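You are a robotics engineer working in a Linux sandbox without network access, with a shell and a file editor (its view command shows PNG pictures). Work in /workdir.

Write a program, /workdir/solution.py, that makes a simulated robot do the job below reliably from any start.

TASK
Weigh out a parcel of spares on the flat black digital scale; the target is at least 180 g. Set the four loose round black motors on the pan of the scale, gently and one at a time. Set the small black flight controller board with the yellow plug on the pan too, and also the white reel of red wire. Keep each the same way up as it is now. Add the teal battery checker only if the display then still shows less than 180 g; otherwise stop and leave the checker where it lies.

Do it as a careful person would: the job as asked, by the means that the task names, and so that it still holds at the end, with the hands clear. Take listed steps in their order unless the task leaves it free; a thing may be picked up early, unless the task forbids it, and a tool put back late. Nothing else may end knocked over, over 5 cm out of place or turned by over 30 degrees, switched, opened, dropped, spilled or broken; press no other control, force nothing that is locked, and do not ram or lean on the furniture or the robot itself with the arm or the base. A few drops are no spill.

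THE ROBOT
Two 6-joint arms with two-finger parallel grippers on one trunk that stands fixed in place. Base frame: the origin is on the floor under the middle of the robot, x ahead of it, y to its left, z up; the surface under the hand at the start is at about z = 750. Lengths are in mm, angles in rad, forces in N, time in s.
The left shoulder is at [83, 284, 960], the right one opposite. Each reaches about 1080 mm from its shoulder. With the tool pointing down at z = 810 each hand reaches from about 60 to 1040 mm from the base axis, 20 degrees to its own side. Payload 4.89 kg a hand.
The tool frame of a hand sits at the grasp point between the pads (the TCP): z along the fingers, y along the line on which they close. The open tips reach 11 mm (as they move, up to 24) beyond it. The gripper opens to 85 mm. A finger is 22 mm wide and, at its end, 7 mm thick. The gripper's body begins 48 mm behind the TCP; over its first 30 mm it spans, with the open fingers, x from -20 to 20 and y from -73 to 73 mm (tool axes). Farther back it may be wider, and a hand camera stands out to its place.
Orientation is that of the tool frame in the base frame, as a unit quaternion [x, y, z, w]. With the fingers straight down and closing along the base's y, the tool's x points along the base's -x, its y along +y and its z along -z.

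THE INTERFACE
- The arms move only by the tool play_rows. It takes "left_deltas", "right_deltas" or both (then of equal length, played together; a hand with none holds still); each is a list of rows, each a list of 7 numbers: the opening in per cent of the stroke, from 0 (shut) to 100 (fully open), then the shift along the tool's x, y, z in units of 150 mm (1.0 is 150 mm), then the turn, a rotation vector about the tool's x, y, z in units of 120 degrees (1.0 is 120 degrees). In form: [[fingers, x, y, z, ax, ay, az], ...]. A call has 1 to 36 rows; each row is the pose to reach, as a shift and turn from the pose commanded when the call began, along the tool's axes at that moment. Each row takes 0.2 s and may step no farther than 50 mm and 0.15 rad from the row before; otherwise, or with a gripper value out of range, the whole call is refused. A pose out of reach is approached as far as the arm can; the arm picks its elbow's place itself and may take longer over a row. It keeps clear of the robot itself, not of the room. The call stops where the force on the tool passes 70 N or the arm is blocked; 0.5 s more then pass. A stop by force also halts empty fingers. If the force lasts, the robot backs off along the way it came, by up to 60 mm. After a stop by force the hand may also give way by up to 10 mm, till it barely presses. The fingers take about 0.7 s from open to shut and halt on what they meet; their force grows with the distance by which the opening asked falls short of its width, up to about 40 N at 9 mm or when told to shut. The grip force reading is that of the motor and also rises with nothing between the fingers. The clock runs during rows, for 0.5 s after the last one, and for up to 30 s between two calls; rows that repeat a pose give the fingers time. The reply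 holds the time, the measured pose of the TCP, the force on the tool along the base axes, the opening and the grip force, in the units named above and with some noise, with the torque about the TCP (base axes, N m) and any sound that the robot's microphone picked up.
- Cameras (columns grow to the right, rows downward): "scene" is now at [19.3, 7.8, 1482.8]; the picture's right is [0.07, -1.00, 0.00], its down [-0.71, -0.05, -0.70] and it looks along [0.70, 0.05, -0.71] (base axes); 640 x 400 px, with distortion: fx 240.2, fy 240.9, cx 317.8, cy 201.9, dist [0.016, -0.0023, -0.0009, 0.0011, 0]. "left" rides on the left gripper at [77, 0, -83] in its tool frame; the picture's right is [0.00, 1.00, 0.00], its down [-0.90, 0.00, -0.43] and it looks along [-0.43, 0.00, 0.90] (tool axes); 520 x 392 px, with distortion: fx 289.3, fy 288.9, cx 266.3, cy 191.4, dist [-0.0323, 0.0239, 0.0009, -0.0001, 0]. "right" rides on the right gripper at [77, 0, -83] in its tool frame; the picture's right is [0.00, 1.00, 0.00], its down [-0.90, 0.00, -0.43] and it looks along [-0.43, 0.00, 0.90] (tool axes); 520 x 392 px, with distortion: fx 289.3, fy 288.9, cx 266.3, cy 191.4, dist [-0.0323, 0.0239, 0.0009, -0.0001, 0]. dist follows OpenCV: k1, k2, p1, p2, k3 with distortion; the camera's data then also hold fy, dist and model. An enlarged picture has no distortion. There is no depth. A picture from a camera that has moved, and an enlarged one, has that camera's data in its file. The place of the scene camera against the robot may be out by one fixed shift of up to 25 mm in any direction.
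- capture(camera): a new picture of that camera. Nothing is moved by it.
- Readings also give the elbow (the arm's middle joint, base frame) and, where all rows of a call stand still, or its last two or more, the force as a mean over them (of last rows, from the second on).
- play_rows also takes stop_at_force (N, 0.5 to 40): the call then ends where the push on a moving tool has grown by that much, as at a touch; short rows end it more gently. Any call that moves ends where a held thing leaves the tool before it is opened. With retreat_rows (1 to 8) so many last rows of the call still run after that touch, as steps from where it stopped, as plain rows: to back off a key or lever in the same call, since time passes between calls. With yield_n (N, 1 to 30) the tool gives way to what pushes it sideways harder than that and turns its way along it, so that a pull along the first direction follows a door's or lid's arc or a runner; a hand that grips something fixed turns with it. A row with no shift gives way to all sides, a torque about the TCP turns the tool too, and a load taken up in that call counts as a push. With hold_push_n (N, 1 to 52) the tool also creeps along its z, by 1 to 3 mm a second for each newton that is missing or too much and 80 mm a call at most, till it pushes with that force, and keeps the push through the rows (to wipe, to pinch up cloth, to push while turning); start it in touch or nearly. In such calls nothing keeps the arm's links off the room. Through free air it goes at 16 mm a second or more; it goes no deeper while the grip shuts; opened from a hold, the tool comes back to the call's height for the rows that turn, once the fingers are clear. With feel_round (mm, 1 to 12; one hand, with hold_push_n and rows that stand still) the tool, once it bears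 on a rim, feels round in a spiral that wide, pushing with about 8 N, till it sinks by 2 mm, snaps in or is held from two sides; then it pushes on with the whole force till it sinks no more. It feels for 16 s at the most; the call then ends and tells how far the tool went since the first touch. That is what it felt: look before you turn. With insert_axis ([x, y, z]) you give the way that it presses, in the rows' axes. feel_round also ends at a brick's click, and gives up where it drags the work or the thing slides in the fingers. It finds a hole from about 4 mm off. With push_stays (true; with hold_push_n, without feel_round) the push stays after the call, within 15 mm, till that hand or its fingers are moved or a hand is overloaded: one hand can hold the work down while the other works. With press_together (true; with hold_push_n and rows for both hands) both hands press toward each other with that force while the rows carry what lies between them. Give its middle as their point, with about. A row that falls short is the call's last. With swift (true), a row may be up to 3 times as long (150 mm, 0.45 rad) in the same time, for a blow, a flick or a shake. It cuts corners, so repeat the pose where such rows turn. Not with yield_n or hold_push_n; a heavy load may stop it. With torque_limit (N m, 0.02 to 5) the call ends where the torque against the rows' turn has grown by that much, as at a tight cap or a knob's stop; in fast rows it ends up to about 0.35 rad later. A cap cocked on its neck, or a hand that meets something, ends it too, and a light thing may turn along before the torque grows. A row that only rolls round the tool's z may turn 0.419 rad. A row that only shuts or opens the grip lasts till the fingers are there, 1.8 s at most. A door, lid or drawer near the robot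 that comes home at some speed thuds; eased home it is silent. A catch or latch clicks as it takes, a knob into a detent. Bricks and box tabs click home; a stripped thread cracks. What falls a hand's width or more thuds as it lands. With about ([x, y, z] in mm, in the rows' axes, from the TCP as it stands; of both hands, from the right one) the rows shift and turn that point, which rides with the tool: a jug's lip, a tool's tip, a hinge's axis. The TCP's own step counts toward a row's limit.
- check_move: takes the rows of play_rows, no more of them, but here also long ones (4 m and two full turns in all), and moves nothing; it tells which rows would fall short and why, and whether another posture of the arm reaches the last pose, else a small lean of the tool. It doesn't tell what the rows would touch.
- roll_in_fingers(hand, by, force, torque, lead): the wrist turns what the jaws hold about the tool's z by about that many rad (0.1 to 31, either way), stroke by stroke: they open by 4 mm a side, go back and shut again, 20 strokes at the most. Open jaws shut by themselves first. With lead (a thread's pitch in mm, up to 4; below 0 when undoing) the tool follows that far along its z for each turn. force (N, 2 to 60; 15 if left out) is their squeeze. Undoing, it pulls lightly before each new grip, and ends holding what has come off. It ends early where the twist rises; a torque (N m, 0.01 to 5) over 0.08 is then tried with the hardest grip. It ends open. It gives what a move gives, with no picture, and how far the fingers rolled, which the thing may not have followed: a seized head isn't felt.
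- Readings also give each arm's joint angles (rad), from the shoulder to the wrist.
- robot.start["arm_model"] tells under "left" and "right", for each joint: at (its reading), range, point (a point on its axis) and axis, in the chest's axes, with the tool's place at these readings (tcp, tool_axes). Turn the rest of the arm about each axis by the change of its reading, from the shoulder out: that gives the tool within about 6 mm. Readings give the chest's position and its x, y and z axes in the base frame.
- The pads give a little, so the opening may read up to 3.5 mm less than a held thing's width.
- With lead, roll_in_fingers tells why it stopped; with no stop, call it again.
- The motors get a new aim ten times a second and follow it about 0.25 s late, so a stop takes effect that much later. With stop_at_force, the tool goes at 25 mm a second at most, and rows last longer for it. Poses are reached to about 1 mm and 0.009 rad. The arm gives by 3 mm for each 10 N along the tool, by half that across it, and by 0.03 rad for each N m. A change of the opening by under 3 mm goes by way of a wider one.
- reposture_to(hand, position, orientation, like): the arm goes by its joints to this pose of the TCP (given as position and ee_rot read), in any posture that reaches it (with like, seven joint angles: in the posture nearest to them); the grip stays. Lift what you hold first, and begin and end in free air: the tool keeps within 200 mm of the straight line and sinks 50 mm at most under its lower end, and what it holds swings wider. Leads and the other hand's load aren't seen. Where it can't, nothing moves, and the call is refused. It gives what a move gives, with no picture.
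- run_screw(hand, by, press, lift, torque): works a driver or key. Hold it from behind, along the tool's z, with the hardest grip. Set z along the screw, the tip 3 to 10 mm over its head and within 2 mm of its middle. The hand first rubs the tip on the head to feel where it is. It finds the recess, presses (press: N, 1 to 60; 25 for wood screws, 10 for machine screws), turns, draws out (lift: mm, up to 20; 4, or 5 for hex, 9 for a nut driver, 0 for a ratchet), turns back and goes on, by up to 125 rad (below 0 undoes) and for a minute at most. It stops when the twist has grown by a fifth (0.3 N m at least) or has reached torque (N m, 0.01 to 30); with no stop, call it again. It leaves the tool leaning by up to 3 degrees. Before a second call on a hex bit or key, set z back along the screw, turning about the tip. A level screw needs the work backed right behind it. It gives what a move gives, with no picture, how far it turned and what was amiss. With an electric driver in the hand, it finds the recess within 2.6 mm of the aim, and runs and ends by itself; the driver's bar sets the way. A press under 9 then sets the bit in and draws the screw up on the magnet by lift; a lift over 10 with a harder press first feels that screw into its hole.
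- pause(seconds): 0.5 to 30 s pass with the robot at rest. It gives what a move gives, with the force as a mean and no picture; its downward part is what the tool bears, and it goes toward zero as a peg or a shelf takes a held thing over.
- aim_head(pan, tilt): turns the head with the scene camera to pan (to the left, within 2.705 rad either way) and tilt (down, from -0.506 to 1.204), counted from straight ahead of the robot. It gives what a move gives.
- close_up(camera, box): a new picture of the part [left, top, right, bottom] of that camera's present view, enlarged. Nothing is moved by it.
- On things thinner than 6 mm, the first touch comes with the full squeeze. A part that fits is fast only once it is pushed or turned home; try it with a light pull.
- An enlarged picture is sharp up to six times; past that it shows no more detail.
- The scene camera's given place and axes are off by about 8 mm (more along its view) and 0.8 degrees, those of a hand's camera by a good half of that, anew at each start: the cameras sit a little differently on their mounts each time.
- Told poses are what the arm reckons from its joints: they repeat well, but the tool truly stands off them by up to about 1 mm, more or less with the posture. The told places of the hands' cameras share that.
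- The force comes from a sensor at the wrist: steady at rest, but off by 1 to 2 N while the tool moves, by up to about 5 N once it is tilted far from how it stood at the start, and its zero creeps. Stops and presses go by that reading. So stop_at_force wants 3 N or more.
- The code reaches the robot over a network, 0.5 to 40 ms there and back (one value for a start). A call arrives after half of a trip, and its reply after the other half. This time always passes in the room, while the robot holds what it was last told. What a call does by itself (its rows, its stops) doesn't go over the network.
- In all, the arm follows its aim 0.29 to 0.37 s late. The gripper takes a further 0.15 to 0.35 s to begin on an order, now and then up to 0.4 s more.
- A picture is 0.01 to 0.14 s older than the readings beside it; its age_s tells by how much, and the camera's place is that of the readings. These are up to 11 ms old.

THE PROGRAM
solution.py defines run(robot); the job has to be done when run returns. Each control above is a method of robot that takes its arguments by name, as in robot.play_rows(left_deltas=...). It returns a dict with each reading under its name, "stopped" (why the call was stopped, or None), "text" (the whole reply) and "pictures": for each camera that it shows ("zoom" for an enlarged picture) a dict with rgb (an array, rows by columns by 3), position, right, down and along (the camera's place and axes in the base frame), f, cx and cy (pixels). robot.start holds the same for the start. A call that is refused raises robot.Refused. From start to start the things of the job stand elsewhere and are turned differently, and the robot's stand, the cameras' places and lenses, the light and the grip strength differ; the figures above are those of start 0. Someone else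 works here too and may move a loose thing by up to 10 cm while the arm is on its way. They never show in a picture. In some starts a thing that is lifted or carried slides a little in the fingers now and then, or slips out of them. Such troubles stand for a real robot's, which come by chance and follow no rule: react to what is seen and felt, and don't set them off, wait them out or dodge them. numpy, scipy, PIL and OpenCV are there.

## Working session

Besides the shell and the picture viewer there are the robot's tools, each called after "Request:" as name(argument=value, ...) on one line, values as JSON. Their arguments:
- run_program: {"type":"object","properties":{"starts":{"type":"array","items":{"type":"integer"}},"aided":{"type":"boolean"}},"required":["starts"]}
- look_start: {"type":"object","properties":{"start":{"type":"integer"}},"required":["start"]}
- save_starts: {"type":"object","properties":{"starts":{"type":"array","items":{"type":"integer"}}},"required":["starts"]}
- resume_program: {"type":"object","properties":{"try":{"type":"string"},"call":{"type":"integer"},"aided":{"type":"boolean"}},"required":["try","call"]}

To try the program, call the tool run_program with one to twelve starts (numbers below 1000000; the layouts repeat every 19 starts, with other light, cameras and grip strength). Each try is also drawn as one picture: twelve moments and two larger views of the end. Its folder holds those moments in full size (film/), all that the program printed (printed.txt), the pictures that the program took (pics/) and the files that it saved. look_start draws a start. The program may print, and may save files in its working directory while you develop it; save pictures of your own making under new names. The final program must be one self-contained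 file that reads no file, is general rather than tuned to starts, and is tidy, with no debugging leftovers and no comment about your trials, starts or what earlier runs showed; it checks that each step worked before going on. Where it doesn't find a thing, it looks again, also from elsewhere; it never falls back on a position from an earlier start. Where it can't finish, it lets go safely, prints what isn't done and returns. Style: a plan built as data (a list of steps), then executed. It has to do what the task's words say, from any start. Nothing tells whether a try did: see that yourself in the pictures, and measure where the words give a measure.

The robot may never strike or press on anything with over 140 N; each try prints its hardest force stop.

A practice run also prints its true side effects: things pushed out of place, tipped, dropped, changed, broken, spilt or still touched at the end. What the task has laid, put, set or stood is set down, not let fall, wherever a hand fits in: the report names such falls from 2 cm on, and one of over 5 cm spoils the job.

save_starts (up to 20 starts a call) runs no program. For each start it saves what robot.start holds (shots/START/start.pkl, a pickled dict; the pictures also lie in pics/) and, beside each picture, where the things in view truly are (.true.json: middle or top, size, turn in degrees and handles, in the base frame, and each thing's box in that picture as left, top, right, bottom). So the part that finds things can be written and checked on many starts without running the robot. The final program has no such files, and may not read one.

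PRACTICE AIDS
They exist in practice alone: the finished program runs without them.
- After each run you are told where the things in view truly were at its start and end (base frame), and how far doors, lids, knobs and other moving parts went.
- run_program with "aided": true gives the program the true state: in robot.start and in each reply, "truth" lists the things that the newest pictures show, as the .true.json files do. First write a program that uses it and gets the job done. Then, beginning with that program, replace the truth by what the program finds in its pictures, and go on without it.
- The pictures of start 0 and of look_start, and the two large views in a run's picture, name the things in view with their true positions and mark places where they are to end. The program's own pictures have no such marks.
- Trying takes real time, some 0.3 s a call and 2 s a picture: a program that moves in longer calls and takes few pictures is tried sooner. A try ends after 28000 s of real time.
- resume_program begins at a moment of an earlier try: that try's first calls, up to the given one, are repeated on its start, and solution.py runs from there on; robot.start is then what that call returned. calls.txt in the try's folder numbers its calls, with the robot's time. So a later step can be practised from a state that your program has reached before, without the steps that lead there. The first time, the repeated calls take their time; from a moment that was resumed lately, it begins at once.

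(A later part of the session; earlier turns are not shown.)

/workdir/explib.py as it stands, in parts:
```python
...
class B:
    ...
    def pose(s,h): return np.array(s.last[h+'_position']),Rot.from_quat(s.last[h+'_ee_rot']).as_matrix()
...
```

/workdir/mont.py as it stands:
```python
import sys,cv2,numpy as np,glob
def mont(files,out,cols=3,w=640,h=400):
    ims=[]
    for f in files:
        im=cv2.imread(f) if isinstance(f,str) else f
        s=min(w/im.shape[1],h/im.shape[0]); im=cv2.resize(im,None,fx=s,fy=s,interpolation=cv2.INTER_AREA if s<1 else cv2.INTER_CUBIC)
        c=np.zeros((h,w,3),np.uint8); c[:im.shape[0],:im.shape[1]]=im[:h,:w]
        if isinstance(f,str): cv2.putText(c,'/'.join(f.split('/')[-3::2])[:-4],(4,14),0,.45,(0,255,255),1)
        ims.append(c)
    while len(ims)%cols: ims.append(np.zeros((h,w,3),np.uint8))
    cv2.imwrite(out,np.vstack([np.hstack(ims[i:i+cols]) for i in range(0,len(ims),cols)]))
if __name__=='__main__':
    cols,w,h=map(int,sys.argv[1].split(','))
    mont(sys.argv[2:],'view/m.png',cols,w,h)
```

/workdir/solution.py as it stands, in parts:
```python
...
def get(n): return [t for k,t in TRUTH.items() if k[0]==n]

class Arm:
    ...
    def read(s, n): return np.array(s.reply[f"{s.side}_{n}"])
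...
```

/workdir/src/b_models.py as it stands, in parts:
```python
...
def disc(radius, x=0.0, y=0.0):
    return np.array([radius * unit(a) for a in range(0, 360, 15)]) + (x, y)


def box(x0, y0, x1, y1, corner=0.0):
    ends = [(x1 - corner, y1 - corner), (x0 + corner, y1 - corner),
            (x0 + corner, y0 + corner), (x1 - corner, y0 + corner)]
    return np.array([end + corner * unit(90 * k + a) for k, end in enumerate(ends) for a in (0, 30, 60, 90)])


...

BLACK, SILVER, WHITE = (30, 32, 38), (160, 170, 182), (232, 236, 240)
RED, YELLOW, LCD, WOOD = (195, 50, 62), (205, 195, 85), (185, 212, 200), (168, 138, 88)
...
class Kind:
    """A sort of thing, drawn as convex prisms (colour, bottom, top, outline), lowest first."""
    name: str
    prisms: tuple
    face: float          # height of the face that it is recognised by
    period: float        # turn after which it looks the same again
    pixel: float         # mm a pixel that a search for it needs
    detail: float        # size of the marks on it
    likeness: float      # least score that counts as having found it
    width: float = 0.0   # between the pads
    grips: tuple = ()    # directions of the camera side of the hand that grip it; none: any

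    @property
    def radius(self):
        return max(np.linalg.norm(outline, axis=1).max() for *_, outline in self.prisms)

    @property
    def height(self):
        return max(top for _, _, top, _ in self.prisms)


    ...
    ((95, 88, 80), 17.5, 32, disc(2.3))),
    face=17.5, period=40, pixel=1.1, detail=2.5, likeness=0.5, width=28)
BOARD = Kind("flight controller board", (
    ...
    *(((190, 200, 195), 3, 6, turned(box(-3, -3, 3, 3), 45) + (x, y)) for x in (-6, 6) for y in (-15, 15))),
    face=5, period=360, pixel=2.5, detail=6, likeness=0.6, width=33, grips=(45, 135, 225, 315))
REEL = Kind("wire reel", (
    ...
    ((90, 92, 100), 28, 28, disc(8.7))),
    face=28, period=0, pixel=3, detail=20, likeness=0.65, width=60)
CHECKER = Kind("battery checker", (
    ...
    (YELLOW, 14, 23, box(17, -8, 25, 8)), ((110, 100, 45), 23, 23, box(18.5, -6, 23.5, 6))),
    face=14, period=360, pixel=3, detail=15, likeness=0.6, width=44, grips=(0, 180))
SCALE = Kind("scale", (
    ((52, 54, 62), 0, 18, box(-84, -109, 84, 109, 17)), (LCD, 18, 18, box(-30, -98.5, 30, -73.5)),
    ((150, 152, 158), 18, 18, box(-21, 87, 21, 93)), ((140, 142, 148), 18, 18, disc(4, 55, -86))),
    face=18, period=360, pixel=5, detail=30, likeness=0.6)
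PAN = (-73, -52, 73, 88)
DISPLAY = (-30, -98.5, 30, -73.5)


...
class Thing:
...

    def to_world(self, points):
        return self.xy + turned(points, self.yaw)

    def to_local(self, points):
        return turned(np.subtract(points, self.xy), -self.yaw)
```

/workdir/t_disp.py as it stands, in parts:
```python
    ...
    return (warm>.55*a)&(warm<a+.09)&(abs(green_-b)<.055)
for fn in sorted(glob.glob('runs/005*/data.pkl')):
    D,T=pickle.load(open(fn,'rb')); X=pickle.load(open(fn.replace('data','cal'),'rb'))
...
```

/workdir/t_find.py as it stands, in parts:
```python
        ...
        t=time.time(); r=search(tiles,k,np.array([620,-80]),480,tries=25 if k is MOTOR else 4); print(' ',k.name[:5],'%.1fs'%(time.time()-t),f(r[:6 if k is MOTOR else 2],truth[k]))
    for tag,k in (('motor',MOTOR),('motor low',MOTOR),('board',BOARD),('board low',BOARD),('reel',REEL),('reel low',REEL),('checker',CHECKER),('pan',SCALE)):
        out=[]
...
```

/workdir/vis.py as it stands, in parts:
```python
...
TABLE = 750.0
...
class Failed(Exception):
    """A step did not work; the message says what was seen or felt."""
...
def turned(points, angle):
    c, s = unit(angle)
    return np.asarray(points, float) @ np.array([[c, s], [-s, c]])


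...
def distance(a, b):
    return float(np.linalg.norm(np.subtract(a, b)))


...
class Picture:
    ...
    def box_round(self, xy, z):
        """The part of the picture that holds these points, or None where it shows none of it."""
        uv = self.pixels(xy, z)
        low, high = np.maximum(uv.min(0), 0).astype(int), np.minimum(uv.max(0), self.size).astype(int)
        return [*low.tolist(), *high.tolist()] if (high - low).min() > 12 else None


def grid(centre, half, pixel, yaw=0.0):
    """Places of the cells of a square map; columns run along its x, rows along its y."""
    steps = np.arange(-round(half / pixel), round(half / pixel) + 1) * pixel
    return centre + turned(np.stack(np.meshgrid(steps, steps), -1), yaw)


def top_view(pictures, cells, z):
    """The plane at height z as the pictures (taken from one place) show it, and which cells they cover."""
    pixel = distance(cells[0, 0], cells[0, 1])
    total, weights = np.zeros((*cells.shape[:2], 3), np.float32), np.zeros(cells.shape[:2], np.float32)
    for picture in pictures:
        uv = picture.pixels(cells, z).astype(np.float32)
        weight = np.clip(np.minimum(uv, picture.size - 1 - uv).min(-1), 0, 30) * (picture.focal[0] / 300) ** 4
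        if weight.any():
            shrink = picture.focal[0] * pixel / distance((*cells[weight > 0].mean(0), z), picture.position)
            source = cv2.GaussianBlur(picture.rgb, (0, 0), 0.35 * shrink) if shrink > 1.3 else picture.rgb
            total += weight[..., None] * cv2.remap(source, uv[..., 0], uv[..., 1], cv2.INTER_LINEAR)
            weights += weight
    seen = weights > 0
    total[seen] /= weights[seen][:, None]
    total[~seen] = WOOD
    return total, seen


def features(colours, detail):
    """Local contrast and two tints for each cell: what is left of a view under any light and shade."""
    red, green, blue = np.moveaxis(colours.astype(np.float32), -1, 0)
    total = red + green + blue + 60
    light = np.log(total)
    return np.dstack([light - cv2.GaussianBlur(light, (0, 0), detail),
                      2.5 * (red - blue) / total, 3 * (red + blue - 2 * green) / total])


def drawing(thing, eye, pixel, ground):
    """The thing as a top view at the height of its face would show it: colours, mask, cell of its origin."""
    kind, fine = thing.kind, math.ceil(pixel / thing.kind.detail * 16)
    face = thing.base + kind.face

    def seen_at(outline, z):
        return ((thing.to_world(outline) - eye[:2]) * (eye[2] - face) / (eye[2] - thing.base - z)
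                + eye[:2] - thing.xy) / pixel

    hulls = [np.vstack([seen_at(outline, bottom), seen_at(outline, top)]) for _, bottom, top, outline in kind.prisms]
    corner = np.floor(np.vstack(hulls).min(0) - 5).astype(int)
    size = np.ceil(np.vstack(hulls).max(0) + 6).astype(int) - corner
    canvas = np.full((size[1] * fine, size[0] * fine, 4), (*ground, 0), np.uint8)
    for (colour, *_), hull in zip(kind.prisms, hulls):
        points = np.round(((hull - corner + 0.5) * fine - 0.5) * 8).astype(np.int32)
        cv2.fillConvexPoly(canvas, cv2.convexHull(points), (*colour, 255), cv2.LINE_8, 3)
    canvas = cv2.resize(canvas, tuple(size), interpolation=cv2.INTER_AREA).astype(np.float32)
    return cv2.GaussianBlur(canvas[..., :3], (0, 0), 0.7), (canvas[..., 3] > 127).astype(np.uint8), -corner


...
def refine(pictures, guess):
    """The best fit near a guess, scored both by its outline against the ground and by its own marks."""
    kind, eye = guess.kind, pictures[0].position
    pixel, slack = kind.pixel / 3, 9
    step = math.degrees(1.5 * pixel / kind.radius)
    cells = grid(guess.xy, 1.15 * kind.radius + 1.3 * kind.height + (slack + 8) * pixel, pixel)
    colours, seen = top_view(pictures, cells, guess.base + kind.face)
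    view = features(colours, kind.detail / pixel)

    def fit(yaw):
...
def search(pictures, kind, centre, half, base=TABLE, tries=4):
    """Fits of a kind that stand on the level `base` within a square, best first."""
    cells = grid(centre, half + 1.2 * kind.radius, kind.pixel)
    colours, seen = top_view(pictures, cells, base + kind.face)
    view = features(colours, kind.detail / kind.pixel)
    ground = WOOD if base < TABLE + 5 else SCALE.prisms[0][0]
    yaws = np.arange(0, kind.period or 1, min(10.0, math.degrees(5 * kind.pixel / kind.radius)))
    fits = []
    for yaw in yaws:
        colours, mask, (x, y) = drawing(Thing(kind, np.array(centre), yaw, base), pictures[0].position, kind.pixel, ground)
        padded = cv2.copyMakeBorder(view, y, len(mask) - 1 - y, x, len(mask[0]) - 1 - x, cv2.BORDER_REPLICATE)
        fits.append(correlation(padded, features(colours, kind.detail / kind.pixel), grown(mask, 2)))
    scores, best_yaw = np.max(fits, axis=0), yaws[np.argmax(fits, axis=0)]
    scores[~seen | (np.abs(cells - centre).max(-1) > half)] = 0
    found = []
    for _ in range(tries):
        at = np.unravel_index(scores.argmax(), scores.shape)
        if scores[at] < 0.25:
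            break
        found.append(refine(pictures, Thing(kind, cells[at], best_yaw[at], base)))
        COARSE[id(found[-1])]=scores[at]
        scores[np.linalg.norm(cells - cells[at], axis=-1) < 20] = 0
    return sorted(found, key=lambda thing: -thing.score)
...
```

View /workdir/view/m.png

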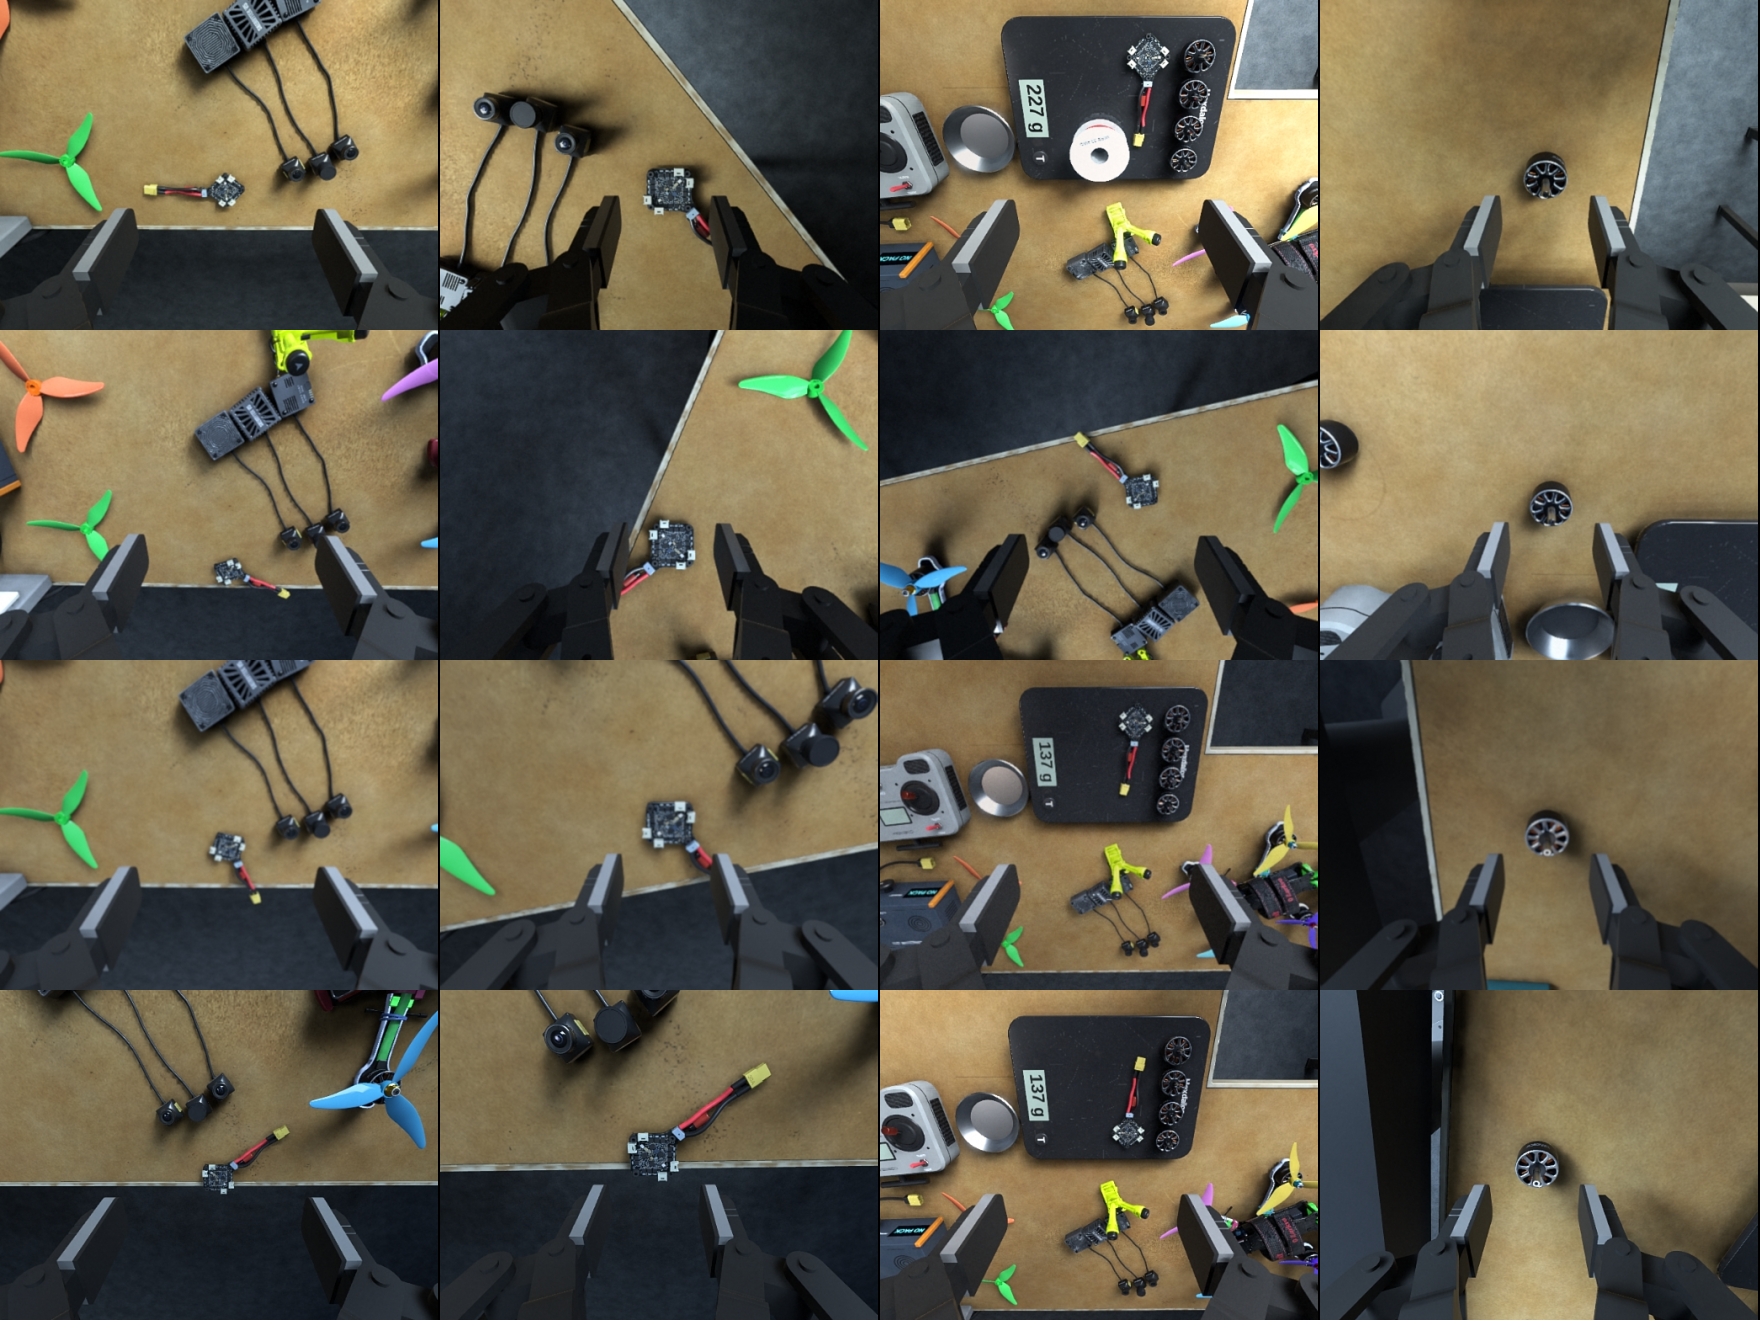

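```bash
cd /workdir && sed -n 12,32p runs/005_start3/printed.txt | cut -c1-170; echo; grep -n -A22 "board grip" runs/005_start3/printed.txt | cut -c1-170; python3 - <<'E'
import pickle
for s in range(19):
    d=pickle.load(open(f'shots/{s}/start.pkl','rb'))
    print(s,d['left_position'],d['right_position'],d['left_ee_rot'],end=' ; ' if s%2==0 else '\n')
print(d.keys())
E
```

```text
[array([ 377., -120.,  752.]), array([328.,  85., 752.]), array([310., 172., 752.]), array([496., -24., 752.])]
left [ 397. -120.  900.    0.    0.] [ 396.2 -120.   900.4] None 43.0 [0.9 0.6 0.1] 85.0 0.0 []
left [ 377. -120.  820.    0.    0.] [ 376.6 -119.8  820.5] None 44.9 [0.3 0.2 0.7] 45.1 0.1 []
left [ 377. -120.  778.    0.    0.] [ 376.9 -120.3  778.3] None 47.4 [0.1 0.3 0.6] 45.1 0.0 []
left [ 377. -120.  778.    0.    0.] [ 376.8 -120.3  778.2] None 49.7 [0.1 0.1 0.6] 0.0 18.4 []
left [ 377. -120.  835.    0.    0.] [ 376.6 -119.9  835.7] None 51.3 [-0.2  0.  -0.2] 0.0 18.1 []
left [641. 218. 835.   0.   0.] [640.9 218.2 834.9] None 55.6 [0.  0.1 0.5] 0.0 18.0 []
left [641. 218. 806.   0.   0.] [640.8 218.2 806.2] None 57.1 [-0.2  0.5  0.3] 0.0 18.4 []
left [641. 218. 790.   0.   0.] [640.6 218.3 792. ] TOUCH 61.9 [0.5 0.2 0.9] 0.0 13.1 []
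left [641. 218. 792.   0.   0.] [640.6 218.3 791.9] None 63.9 [0.5 0.6 0.4] 36.8 0.1 []
left [641. 218. 880.   0.   0.] [640.8 218.  879.9] None 65.8 [-0.3  0.2 -0.7] 36.8 0.0 []
left [641. 218. 880.   0.   0.] [640.8 218.  879.9] None 67.2 [-0.2  0.2 -0.6] 36.8 0.0 []
left [348.  85. 900.   0.   0.] [347.2  85.5 900. ] None 70.3 [0.3 0.5 0.4] 36.8 0.1 []
left [328.   85.  820.  -78.3   0. ] [327.8  85.  820.2] None 73.6 [0.2 0.2 0. ] 44.8 0.1 []
left [328.   85.  778.  -78.3   0. ] [327.7  84.9 778.2] None 76.1 [-0.3  0.3  0.6] 44.8 0.2 []
left [328.   85.  778.  -78.3   0. ] [327.7  84.9 778.2] None 77.9 [-0.2  0.5  0.5] 27.6 23.3 []
left [328.   85.  835.  -78.3   0. ] [327.9  84.9 835.1] None 79.6 [ 0.3  0.2 -0.8] 27.6 22.8 []
left [607. 218. 835.   0.   0.] [606.8 218.1 835.1] None 83.1 [-0.3  0.1  0. ] 27.6 23.2 []
left [607. 218. 806.   0.   0.] [606.7 218.1 806.1] None 84.5 [0.2 0.1 0.4] 27.6 22.7 []
left [607. 218. 790.   0.   0.] [606.8 218.2 796. ] TOUCH 88.0 [0.  0.4 0.8] 27.6 22.7 []
left [607. 218. 796.   0.   0.] [606.8 218.2 796. ] None 89.7 [-0.1  0.2  0.6] 37.4 0.0 []

60:board grip [1001.81041053  115.14367838  775.20239983  112.           35.        ]
61-left [700. 109. 920. 112.  35.] [699.4 109.3 920.5] None 153.2 [-0.9  2.5  1.6] 46.5 0.1 []
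62-left [1001.8  115.1  825.2  112.    35. ] [1001.6  115.5  825.1] None 156.1 [-0.9  2.4  1.8] 46.5 0.1 []
63-left [1001.8  115.1  785.2  112.    35. ] [1001.3  115.7  785.1] None 157.6 [-0.8  2.6  1.8] 46.5 0.0 []
64-left [1001.8  115.1  770.2  112.    35. ] [1001.4  115.6  774.2] TOUCH 160.9 [-1.   2.2  2.9] 46.5 0.1 []
65-left [1001.8  115.1  776.7  112.    35. ] [1001.4  115.7  776.2] None 162.4 [-0.9  2.7  1.4] 46.5 0.1 []
66-left [1001.8  115.1  776.7  112.    35. ] [1001.4  115.7  776.2] None 164.2 [-0.6  2.7  1.7] 33.2 23.4 []
67-left [1001.8  115.1  846.7  112.    35. ] [1001.5  115.7  846.4] None 165.9 [-1.3  2.6  1.1] 33.2 23.0 []
68-left [ 633.3  168.3  846.7 -135.    35. ] [964.4 121.2 846.5] None 167.7 [-0.9  1.9  1.2] 33.2 23.0 []
69-left [ 633.3  168.3  804.7 -135.    35. ] [965.1 121.1 804.6] None 169.3 [-1.2  1.3  2. ] 33.2 22.2 []
70-left [ 633.3  168.3  788.7 -135.    35. ] [964.7 121.  788.7] None 174.0 [-1.2  1.8  2.3] 33.2 23.3 []
71-left [ 633.3  168.3  788.7 -135.    35. ] [964.7 121.  788.7] None 175.9 [-1.5  1.9  2.3] 42.3 0.0 []
72-left [ 633.3  168.3  880.  -135.    35. ] [962.2 121.1 879.7] None 177.9 [-0.5  2.   1.5] 42.3 0.1 []
73-left [ 633.3  168.3  900.  -135.    35. ] [962.2 121.1 879.8] None 178.8 [-0.6  1.9  1.3] 42.3 0.1 []
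74-left [600. 135. 940.   0.   0.] [962.7 150.3 903.2] None 181.8 [ 0.5  1.5 -0.6] 84.7 0.2 []
75-Traceback (most recent call last):
76-  File "<frozen runpy>", line 203, in _run_module_as_main
77-  File "<frozen runpy>", line 88, in _run_code
80-  File "solution.py", line 82, in run
81-    try: job(robot)
82-         ~~~^^^^^^^
0 [610.2, 377.8, 1022.1] [598.2, -199.9, 985.3] [0.0, 1.0, 0.0, 0.0] ; 1 [594.1, 360.7, 955.5] [626.0, -154.4, 1012.4] [0.0, 1.0, 0.0, 0.0]
2 [622.5, 365.8, 1020.2] [562.6, -205.7, 1057.4] [0.0, 1.0, 0.0, 0.001] ; 3 [663.4, 347.5, 1054.3] [700.8, -323.1, 997.4] [0.0, 1.0, 0.0, 0.0]
4 [526.1, 194.0, 1001.3] [682.5, -305.8, 1063.0] [0.0, 1.0, 0.0, 0.0] ; 5 [683.0, 347.9, 1012.8] [542.6, -140.7, 1030.2] [0.0, 1.0, 0.0, 0.001]
6 [613.1, 238.5, 990.2] [534.1, -315.9, 1003.5] [0.0, 1.0, 0.0, 0.001] ; 7 [684.4, 353.0, 1045.4] [532.5, -174.9, 1013.7] [0.003, 1.0, 0.0, 0.001]
8 [578.4, 223.3, 964.3] [708.4, -341.1, 985.1] [0.001, 1.0, 0.0, 0.0] ; 9 [507.4, 238.3, 1063.6] [671.1, -279.3, 1054.6] [0.002, 1.0, 0.001, 0.0]
10 [688.4, 375.4, 1003.4] [605.6, -273.5, 991.1] [0.0, 1.0, 0.0, 0.0] ; 11 [700.6, 369.9, 961.6] [510.1, -232.5, 1058.0] [0.0, 1.0, 0.0, 0.0]
12 [621.3, 426.3, 1036.7] [546.4, -123.1, 1024.8] [0.0, 1.0, 0.0, 0.0] ; 13 [661.2, 447.7, 976.9] [537.4, -158.1, 1048.6] [0.0, 1.0, 0.0, 0.0]
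14 [575.0, 283.3, 1034.8] [570.6, -213.6, 997.2] [0.0, 1.0, -0.002, -0.001] ; 15 [517.7, 214.3, 1035.3] [524.7, -196.8, 1023.5] [0.001, 1.0, 0.0, -0.001]
16 [525.1, 195.7, 1021.3] [654.4, -391.6, 967.0] [0.0, 1.0, 0.0, 0.0] ; 17 [600.7, 247.9, 979.0] [653.0, -311.3, 1060.4] [-0.001, 1.0, 0.0, 0.0]
18 [535.8, 165.2, 1049.7] [654.3, -243.6, 973.0] [0.002, 1.0, 0.0, 0.001] ; dict_keys(['stopped', 'text', 'clock', 'left_position', 'left_ee_rot', 'left_contact_force', 'left_moment', 'left_gripper_width', 'left_grasp_force', 'left_joint angles', 'left_elbow', 'right_position', 'right_ee_rot', 'right_contact_force', 'right_moment', 'right_gripper_width', 'right_grasp_force', 'right_joint angles', 'right_elbow', 'chest position', 'chest axes', 'head pan, tilt', 'pictures', 'arm_model'])
```

```bash
cd /workdir && python3 - <<'E'
import pickle
D,T=pickle.load(open('runs/005_start3/data.pkl','rb'))
for d in D:
    if d[5] and d[0] in('tile','calib','motor','motor low','held'):
        print(d[0],d[1],[ [round(v) for v in t['centre']] for t in d[5] if t['name']=='spare motor'])
E
grep -n "" runs/005_start3/calls.txt | sed -n 25,42p | cut -c1-150
```

```text
tile scene [[377, -120, 752]]
tile scene [[496, -24, 752], [328, 85, 752], [310, 172, 752]]
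tile scene []
tile scene [[496, -24, 752]]
tile scene []
tile scene []
calib right [[496, -24, 752], [377, -120, 752], [328, 85, 752]]
calib right [[496, -24, 752]]
calib right [[496, -24, 752], [328, 85, 752], [310, 172, 752]]
calib right [[496, -24, 752]]
calib left [[496, -24, 752], [377, -120, 752], [328, 85, 752]]
calib left [[496, -24, 752]]
calib left [[496, -24, 752], [328, 85, 752], [310, 172, 752]]
calib left [[496, -24, 752]]
motor left [[496, -24, 752], [377, -120, 752], [328, 85, 752]]
motor low left [[496, -24, 752], [377, -120, 752]]
held left [[496, -24, 752], [455, -165, 752]]
motor left [[496, -24, 752], [455, -165, 752], [328, 85, 752], [310, 172, 752]]
motor low left [[496, -24, 752], [328, 85, 752], [310, 172, 752]]
motor left [[496, -24, 752], [607, 218, 770], [310, 172, 752]]
motor low left [[496, -24, 752], [310, 172, 752]]
motor left [[496, -24, 752], [455, -165, 752], [607, 218, 770]]
motor low left [[496, -24, 752], [455, -165, 752]]
25:25 36.7 s capture
26:26 40.2 s play_rows
27:27 40.2 s capture
28:28 43.0 s play_rows
29:29 43.0 s capture
30:30 44.9 s play_rows
31:31 44.9 s capture
32:32 47.4 s play_rows
33:33 49.7 s play_rows
34:34 51.3 s play_rows
35:35 51.3 s capture
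36:36 55.6 s play_rows
37:37 57.1 s play_rows
38:38 61.9 s play_rows
39:39 63.9 s play_rows
40:40 65.8 s play_rows
41:41 67.2 s play_rows
42:42 70.3 s play_rows
```

```bash
cd /workdir && cat > src/c_vision.py <<'E'


# ---------------------------------------------------------------- seeing

class Picture:
    """A picture and its camera.

    `error` is the camera's own shift (mm) and turn (rad) on its mount; `fingers` are
    convex sets of points that stand in the way.
    """

    def __init__(self, data, error=np.zeros(6), fingers=()):
        told = np.array([data["right"], data["down"], data["along"]], float).T
        self.rgb = np.ascontiguousarray(data["rgb"])
        self.position = np.array(data["position"], float) + told @ error[:3]
        self.axes = told @ Rotation.from_rotvec(error[3:]).as_matrix()
        self.focal = np.array([data["f"], data.get("fy", data["f"])], float)
        self.centre = np.array([data["cx"], data["cy"]], float)
        self.dist = np.array(data.get("dist", np.zeros(5)), float)
        self.size = np.array(self.rgb.shape[1::-1])
        clear = np.pad(np.ones(self.size[::-1] - 2, np.uint8), 1)
        for part in fingers:
            cv2.fillConvexPoly(clear, cv2.convexHull(self.pixels(part[:, :2], part[:, 2]).astype(np.int32)), 0)
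        self.inset = cv2.distanceTransform(clear, cv2.DIST_L2, 3)

    def pixels(self, xy, z):
        xy = np.asarray(xy, float)
        local = (np.concatenate([xy, np.broadcast_to(z, xy.shape[:-1])[..., None]], -1) - self.position) @ self.axes
        x, y = (np.clip(local[..., k] / np.maximum(local[..., 2], 1), -5, 5) for k in (0, 1))
        k1, k2, p1, p2, k3 = self.dist
        r2 = np.minimum(x * x + y * y, np.sum((0.55 * self.size / self.focal) ** 2))
        radial = 1 + r2 * (k1 + r2 * (k2 + r2 * k3))
        u = x * radial + 2 * p1 * x * y + p2 * (r2 + 2 * x * x)
        v = y * radial + 2 * p2 * x * y + p1 * (r2 + 2 * y * y)
        return np.stack([u, v], -1) * self.focal + self.centre

    def box_round(self, xy, z):
        """The part of the picture that holds these points, or None where it shows none of it."""
        uv = self.pixels(xy, z)
        low, high = np.maximum(uv.min(0), 0).astype(int), np.minimum(uv.max(0), self.size).astype(int)
        return [*low.tolist(), *high.tolist()] if (high - low).min() > 12 else None


def grid(centre, half, pixel, yaw=0.0):
    """Places of the cells of a square map; columns run along its x, rows along its y."""
    steps = np.arange(-round(half / pixel), round(half / pixel) + 1) * pixel
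    return centre + turned(np.stack(np.meshgrid(steps, steps), -1), yaw)


def grown(mask, cells):
    return cv2.dilate(mask.astype(np.uint8), cv2.getStructuringElement(cv2.MORPH_ELLIPSE, (2 * cells + 1,) * 2)) > 0


def top_view(pictures, cells, z):
    """The plane at height z as the pictures (taken from one place) show it, and which cells they cover."""
    pixel = distance(cells[0, 0], cells[0, 1])
    total, weights = np.zeros((*cells.shape[:2], 3), np.float32), np.zeros(cells.shape[:2], np.float32)
    for picture in pictures:
        u, v = np.moveaxis(picture.pixels(cells, z).astype(np.float32), -1, 0)
        weight = np.minimum(cv2.remap(picture.inset, u, v, cv2.INTER_NEAREST), 30) * (picture.focal[0] / 300) ** 4
        if weight.any():
            shrink = picture.focal[0] * pixel / distance((*cells[weight > 0].mean(0), z), picture.position)
            source = cv2.GaussianBlur(picture.rgb, (0, 0), 0.35 * shrink) if shrink > 1.3 else picture.rgb
            total += weight[..., None] * cv2.remap(source, u, v, cv2.INTER_LINEAR)
            weights += weight
    seen = weights > 0
    total[seen] /= weights[seen][:, None]
    total[~seen] = np.median(total[seen], axis=0) if seen.any() else WOOD
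    return total, seen


def features(colours, detail):
    """Local contrast and two tints for each cell: what is left of a view under any light and shade."""
    red, green, blue = np.moveaxis(colours.astype(np.float32), -1, 0)
    total = red + green + blue + 60
    light = np.log(total)
    return np.dstack([light - cv2.GaussianBlur(light, (0, 0), detail),
                      2.5 * (red - blue) / total, 3 * (red + blue - 2 * green) / total])


def drawing(thing, eye, pixel, ground):
    """The thing as a top view at the height of its face would show it: colours, mask, cell of its origin."""
    kind, fine = thing.kind, math.ceil(pixel / thing.kind.detail * 16)
    face = thing.base + kind.face

    def seen_at(outline, z):
        return ((thing.to_world(outline) - eye[:2]) * (eye[2] - face) / (eye[2] - thing.base - z)
                + eye[:2] - thing.xy) / pixel

    hulls = [np.vstack([seen_at(outline, bottom), seen_at(outline, top)]) for _, bottom, top, outline in kind.prisms]
    corner = np.floor(np.vstack(hulls).min(0) - 5).astype(int)
    size = np.ceil(np.vstack(hulls).max(0) + 6).astype(int) - corner
    canvas = np.full((size[1] * fine, size[0] * fine, 4), (*ground, 0), np.uint8)
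    for (colour, *_), hull in zip(kind.prisms, hulls):
        points = np.round(((hull - corner + 0.5) * fine - 0.5) * 8).astype(np.int32)
        cv2.fillConvexPoly(canvas, cv2.convexHull(points), (*colour, 255), cv2.LINE_8, 3)
    canvas = cv2.resize(canvas, tuple(size), interpolation=cv2.INTER_AREA).astype(np.float32)
    return cv2.GaussianBlur(canvas[..., :3], (0, 0), 0.7), canvas[..., 3] > 127, -corner


def correlation(view, template, mask):
    scores = cv2.matchTemplate(view, template, cv2.TM_CCOEFF_NORMED, mask=mask.astype(np.uint8))
    return np.where((scores > 0) & (scores <= 1), scores, 0)


def refine(pictures, guess):
    """The best fit near a guess, scored both by its outline against the ground and by its own marks."""
    kind, eye = guess.kind, pictures[0].position
    pixel, slack = kind.pixel / 3, 9
    step = math.degrees(pixel / kind.radius)
    cells = grid(guess.xy, 1.15 * kind.radius + 1.3 * kind.height + (slack + 8) * pixel, pixel)
    colours, seen = top_view(pictures, cells, guess.base + kind.face)
    view = features(colours, kind.detail / pixel)

    def fit(yaw):
        trial = replace(guess, yaw=yaw, score=0.0)
        _, mask, origin = drawing(trial, eye, pixel, WOOD)
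        (left, top), (rows, columns) = len(cells) // 2 - origin, mask.shape
        if min(left, top) < slack or max(left + columns, top + rows) + slack > len(cells):
            return trial
        under = np.s_[top:top + rows, left:left + columns]
        local = trial.to_local(cells[under])
        usable = seen[under] & ~(within(local, PAN, -6) & (kind is SCALE))
        marks = ~grown(~mask, 2) & (np.linalg.norm(local, axis=-1) < kind.marks)
        if seen[under][marks].mean() < 0.85:
            return trial
        ground = np.median(colours[under][grown(mask, 5) & ~grown(mask, 3)], axis=0)
        template = features(drawing(trial, eye, pixel, ground)[0], kind.detail / pixel)
        window = view[top - slack:top + rows + slack, left - slack:left + columns + slack]
        scores = correlation(window, template, usable & grown(mask, 5)) * correlation(window, template, usable & marks)
        _, score, _, at = cv2.minMaxLoc(cv2.resize(scores, None, fx=5, fy=5, interpolation=cv2.INTER_CUBIC))
        return replace(trial, xy=guess.xy + ((np.array(at) - 2) / 5 - slack) * pixel, score=math.sqrt(score))

    best = fit(guess.yaw)
    for turn in (6 * step, 6 * step, 3 * step, 1.5 * step, 0.7 * step) if kind.period else ():
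        best = max(best, fit(best.yaw - turn), fit(best.yaw + turn), key=lambda thing: thing.score)
    return best


def best_first(things):
    """The fits in the order of their scores, without those that overlap a better one."""
    kept = []
    for thing in sorted(things, key=lambda thing: -thing.score):
        if all(distance(thing.xy, other.xy) > 1.4 * thing.kind.radius for other in kept):
            kept.append(thing)
    return kept


def search(pictures, kind, centre, half, base=TABLE, tries=4):
    """Fits of a kind that stand on the level `base` within a square, best first."""
    cells = grid(centre, half + 1.2 * kind.radius, kind.pixel)
    colours, seen = top_view(pictures, cells, base + kind.face)
    view = features(colours, kind.detail / kind.pixel)
    ground = WOOD if base == TABLE else CASE
    yaws = np.arange(0, kind.period or 1, min(10.0, math.degrees(5 * kind.pixel / kind.radius)))
    fits = []
    for yaw in yaws:
        sample = Thing(kind, np.array(centre), yaw, base)
        colours, mask, (x, y) = drawing(sample, pictures[0].position, kind.pixel, ground)
        padded = cv2.copyMakeBorder(view, y, len(mask) - 1 - y, x, len(mask[0]) - 1 - x, cv2.BORDER_REPLICATE)
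        fits.append(correlation(padded, features(colours, kind.detail / kind.pixel), grown(mask, 2)))
    scores, best_yaw = np.max(fits, axis=0), yaws[np.argmax(fits, axis=0)]
    scores[~seen | (np.abs(cells - centre).max(-1) > half)] = 0
    found = []
    for _ in range(tries):
        at = np.unravel_index(scores.argmax(), scores.shape)
        if scores[at] < 0.2:
            break
        found.append(refine(pictures, Thing(kind, cells[at], best_yaw[at], base)))
        scores[np.linalg.norm(cells - cells[at], axis=-1) < max(20, kind.radius / 2)] = 0
    return best_first(found)


def camera_error(pictures, centre):
    """How a hand camera sits on its mount: the error that makes its rays to the same details meet."""
    cells = grid(centre, 220, 0.8)
    sift, details = cv2.SIFT_create(contrastThreshold=0.015), []
    for picture in pictures:
        colours, seen = top_view([picture], cells, TABLE + 10)
        gray = cv2.cvtColor(colours.astype(np.uint8), cv2.COLOR_RGB2GRAY)
        points, marks = sift.detectAndCompute(gray, seen.astype(np.uint8))
        if len(points) < 10:
            raise Failed("a hand camera shows too little detail")
        details.append((cells[0, 0] + 0.8 * np.array([point.pt for point in points]), marks))
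    views, places = [], []
    for a, b in itertools.combinations(range(len(pictures)), 2):
        for best, second in cv2.BFMatcher().knnMatch(details[a][1], details[b][1], k=2):
            pair = details[a][0][best.queryIdx], details[b][0][best.trainIdx]
            if best.distance < 0.8 * second.distance and distance(*pair) < 35:
                views.append((a, b))
                places.append([(*xy, TABLE + 10) for xy in pair])
    if len(views) < 40:
        raise Failed("the views of a hand camera have too little in common")
    axes = np.array([picture.axes for picture in pictures])[np.array(views)]
    eyes = np.array([picture.position for picture in pictures])[np.array(views)]
    rays = np.einsum("nkji,nkj->nki", axes, np.array(places) - eyes)

    def misses(error):
        ways = np.einsum("nkij,nkj->nki", axes @ Rotation.from_rotvec(error[3:]).as_matrix(), rays)
        starts, across = eyes + axes @ error[:3], np.cross(ways[:, 0], ways[:, 1])
        gaps = ((starts[:, 1] - starts[:, 0]) * across).sum(1) / np.linalg.norm(across, axis=1)
        return np.r_[gaps, 0.02 * error[:3], 10 * error[3:]]

    error = np.zeros(6)
    for spread in (3, 0.4):
        error = least_squares(misses, error, loss="cauchy", f_scale=spread, x_scale=[1] * 3 + [0.002] * 3).x
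    if np.median(np.abs(misses(error))) > 0.6:
        raise Failed("the views of a hand camera do not agree")
    return error


def glyphs(pictures, scale):
    """The dark signs on the scale's display from left to right, each shrunk to the size of DIGITS."""
    cells = grid(scale.to_world(np.mean(box(*DISPLAY), axis=0)), 36, 0.2, scale.yaw)[270:90:-1]
    gray = top_view(pictures, cells, scale.top)[0].mean(-1).astype(np.uint8)
    lit = cv2.threshold(cv2.GaussianBlur(gray, (0, 0), 1), 0, 1, cv2.THRESH_OTSU)[1]
    outlines = cv2.findContours(lit, cv2.RETR_EXTERNAL, cv2.CHAIN_APPROX_SIMPLE)[0]
    if not outlines:
        return []
    window = cv2.fillConvexPoly(np.zeros_like(lit), cv2.convexHull(max(outlines, key=cv2.contourArea)), 1)
    _, labels, boxes, _ = cv2.connectedComponentsWithStats((~grown(window == 0, 4) & (lit == 0)).astype(np.uint8))
    signs = []
    for label in np.argsort(boxes[1:, 0]) + 1:
        left, top, width, height, area = boxes[label]
        if area > 100:
            size = max(int(width), round(0.72 * height)), int(height)
            middle = left + (width - 1) / 2, top + (height - 1) / 2
            sign = cv2.getRectSubPix((labels == label).astype(np.float32), size, middle)
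            signs.append(cv2.resize(sign, DIGITS.shape[:0:-1], interpolation=cv2.INTER_AREA))
    return signs


def read_display(pictures, scale):
    """The grams shown, or None unless every sign before the unit is clearly a digit."""
    fits = [[correlation(sign, digit, np.ones(digit.shape)).item() for digit in DIGITS]
            for sign in glyphs(pictures, scale)]
    if len(fits) < 2 or np.max(fits[:-1], axis=1).min() < 0.8 or max(fits[-1]) > 0.8:
        return None
    return int("".join(map(str, np.argmax(fits[:-1], axis=1))))
E
python3 - <<'E'
import re
s=open('/workdir/src/b_models.py').read()
s=s.replace('''BLACK, SILVER, WHITE = (30, 32, 38), (160, 170, 182), (232, 236, 240)''','''def within(points, bounds, margin=0.0):
    return np.all((points >= np.add(bounds[:2], margin)) & (points <= np.subtract(bounds[2:], margin)), axis=-1)


BLACK, CASE, SILVER, WHITE = (30, 32, 38), (52, 54, 62), (160, 170, 182), (232, 236, 240)''')
s=s.replace('''    likeness: float      # least score that counts as having found it
    width: float = 0.0   # between the pads
    grips: tuple = ()    # directions of the camera side of the hand that grip it; none: any
''','''    likeness: float      # least score that counts as having found it
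    marks: float = 200   # how far from its origin the marks that tell it apart reach
    width: float = 0     # between the pads
    band: tuple = ()     # heights between which the pads bear on it
    hold: float = 0      # where along its x it is gripped
    grips: tuple = ()    # ways that the camera side of the hand may face to grip it; none: any
    spots: tuple = ()    # its places (x, y, yaw) on the scale, in the order of preference
''')
s=s.replace("likeness=0.5, width=28)","likeness=0.33, width=28, band=(5, 17),\n    spots=((54, 71, 0), (18, 71, 0), (-18, 71, 0), (-54, 71, 0)))")
s=s.replace("likeness=0.6, width=33, grips=(45, 135, 225, 315))","likeness=0.6, marks=30, width=33, band=(1, 6), hold=-4,\n    grips=(45, 135, 225, 315), spots=((-46, 26, 7), (46, 24, 187)))")
s=s.replace("likeness=0.65, width=60)","likeness=0.65, width=60, band=(2, 28),\n    spots=((39, -18, 0), (-39, -18, 0)))")
s=s.replace("likeness=0.6, width=44, grips=(0, 180))","likeness=0.6, width=44, band=(2, 14),\n    grips=(0, 180), spots=((-36, -26, 0), (-36, -26, 180), (36, -26, 0), (36, -26, 180)))")
s=s.replace('''SCALE = Kind("scale", (
    ((52, 54, 62), 0, 18, box(-84, -109, 84, 109, 17)), (LCD, 18, 18, box(-30, -98.5, 30, -73.5)),
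    ((150, 152, 158), 18, 18, box(-21, 87, 21, 93)), ((140, 142, 148), 18, 18, disc(4, 55, -86))),
    face=18, period=360, pixel=5, detail=30, likeness=0.6)
PAN = (-73, -52, 73, 88)
DISPLAY = (-30, -98.5, 30, -73.5)
''','''HOUSING, PAN, DISPLAY = (-84, -109, 84, 109), (-73, -52, 73, 88), (-30, -98.5, 30, -73.5)
SCALE = Kind("scale", (
    (CASE, 0, 18, box(*HOUSING, 17)), (LCD, 18, 18, box(*DISPLAY)),
    (CASE, 18, 21, disc(9, 55, -86)), ((140, 142, 148), 21, 21, disc(3, 55, -86))),
    face=18, period=360, pixel=5, detail=30, likeness=0.6)
DIGITS = np.zeros((10, 12, 9), np.float32)
''')
s=s.replace('''    def to_world(self''','''    @property
    def top(self):
        return self.base + self.kind.face

    def to_world(self''')
open('/workdir/src/b_models.py','w').write(s)
E
cat > src/e_arm.py <<'E'


# ---------------------------------------------------------------- moving
# A pose is (x, y, z, roll, tilt): the tool rolled about the vertical, its fingers leaning by
# `tilt` toward the camera's side, which faces the robot at roll 0.

def tool_axes(roll, tilt):
    return Rotation.from_euler("ZY", [roll, 180 - tilt], degrees=True).as_matrix()


def at_height(pose, z):
    return np.array([pose[0], pose[1], z, pose[3], pose[4]])


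def tip_reach(opening):
    """How far the fingertips, which swing on links, stand beyond the TCP."""
    return 24 - 57.15 + math.sqrt(57.15 ** 2 - (opening / 2 - 6.2) ** 2)


def slab(z, x0, x1, y0, y1):
    return np.array([(x, y, z) for x in np.linspace(x0, x1, 3) for y in (y0, y1)])


def finger_parts(opening):
    """Convex sets of points, in tool axes, that hold the pads and their links."""
    half, tip = opening / 2, tip_reach(opening)
    root = slab(tip - 18, -11, 11, half, half + 10)
    pad = np.vstack([slab(tip, -11, 11, half, half + 8), root])
    link = np.vstack([root, slab(tip - 33, -15, 15, half - 2, half + 23), slab(tip - 48, -19, 19, half - 10, half + 34)])
    return [part * (1, side, 1) for part in (pad, link) for side in (1, -1)]


def hand_points(opening):
    """Points on the fingers, body and camera of a hand, in tool axes."""
    return np.vstack([*finger_parts(opening), slab(-48, -20, 20, -73, 73), slab(-48, -20, 20, -25, 25),
                      slab(-90, -40, 40, -40, 40), slab(-62, 55, 100, -22, 22)])
E
cat > build.sh <<'E'
# build.sh [dev]
cat src/[a-y]_*.py > vis.py
if [ "$1" = dev ]; then cat vis.py src/z_dev.py > solution.py; else cp vis.py solution.py; fi
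E
cat src/[a-y]_*.py > vis.py
cat > t_lib.py <<'E'
from vis import *
import pickle,glob,time,sys
from mont import mont
def datasets():
    for fn in sorted(glob.glob('runs/005*/data.pkl')):
        D,T=pickle.load(open(fn,'rb')); X=pickle.load(open(fn.replace('data','cal'),'rb'))
        for k in X: X[k]=X[k]/[1,1,1,500,500,500]
        yield fn,D,T,X
OPEN={'motor low':45,'board low':46,'reel low':78,'calib':85,'board':85,'pan':85,'reel':85,'checker':85,'motor':85}
def pic(d,X):
    if d[3] is None: return Picture(d[2],X.get(d[1],np.zeros(6)))
    R=Rotation.from_quat(d[4]).as_matrix()
    return Picture(d[2],X[d[1]],[d[3]+p@R.T for p in finger_parts(OPEN.get(d[0],85))])
E
cat > t_a.py <<'E'
from t_lib import *
print(np.round(tool_axes(30,20),3)); print(np.round(Rotation.from_euler("z",30,degrees=True).as_matrix()@np.diag([-1,1,-1.])@Rotation.from_euler("y",20,degrees=True).as_matrix(),3))
ims=[]
for fn,D,T,X in datasets():
    pan=np.array(T['digital scale pan',0]['top'][:2])
    for side in X:
        ps=[pic(d,{side:np.zeros(6)}) for d in D if d[0]=='calib' and d[1]==side]
        t=time.time(); e=camera_error(ps,pan+[0,-90]); print(np.round(e*[1,1,1,500,500,500],1),np.round(X[side]*[1,1,1,500,500,500],1),'%.1f'%(time.time()-t))
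    for tag in ('board','board low','reel low'):
        d=[d for d in D if d[0]==tag]
        if not d: continue
        p=pic(d[0],X); im=p.rgb[:,:,::-1].copy(); im[(p.inset>0)&(p.inset<2)]=(0,255,0); ims.append(im)
mont(ims[:6],'view/m.png',3,420,316)
E
python3 t_a.py
```

```text
[[-0.814 -0.5    0.296]
 [-0.47   0.866  0.171]
 [-0.342  0.    -0.94 ]]
[[-0.814 -0.5   -0.296]
 [-0.47   0.866 -0.171]
 [ 0.342  0.    -0.94 ]]
[ 0.9 -1.1  3.6  0.2 -4.2  0.1] [ 1.  -0.9  3.4  0.5 -4.7  0.9] 0.5
[-2.3  3.9  6.4 -0.3  1.8  0.3] [-2.3  4.1  6.1  0.2  1.9  0. ] 0.4
[-1.  -2.   2.4 -6.3 -0.9  1.2] [-1.3 -1.6  1.6 -5.7 -0.1 -0.3] 0.3
[-0.2  0.9 -0.1  1.7  1.4  3.3] [-0.4  0.7  0.9  1.5  1.9  2.2] 0.4
[ 4.7  0.   2.7  2.5  1.7 -0.8] [ 4.9  0.   2.4  2.4  1.4 -1.2] 0.4
[ 5.4  1.  -2.2  0.2  3.7 -0.4] [ 5.4  1.2 -3.   0.5  3.8 -1.6] 0.4
[-2.8 -0.3 -1.   0.3 -4.7 -3.6] [-2.6 -0.4 -1.2  0.1 -5.5 -1.3] 0.4
[ 0.6 -2.4 -0.1 -5.1  2.2 -2.6] [ 0.2 -2.5  0.6 -5.2  3.  -4.1] 0.4
```

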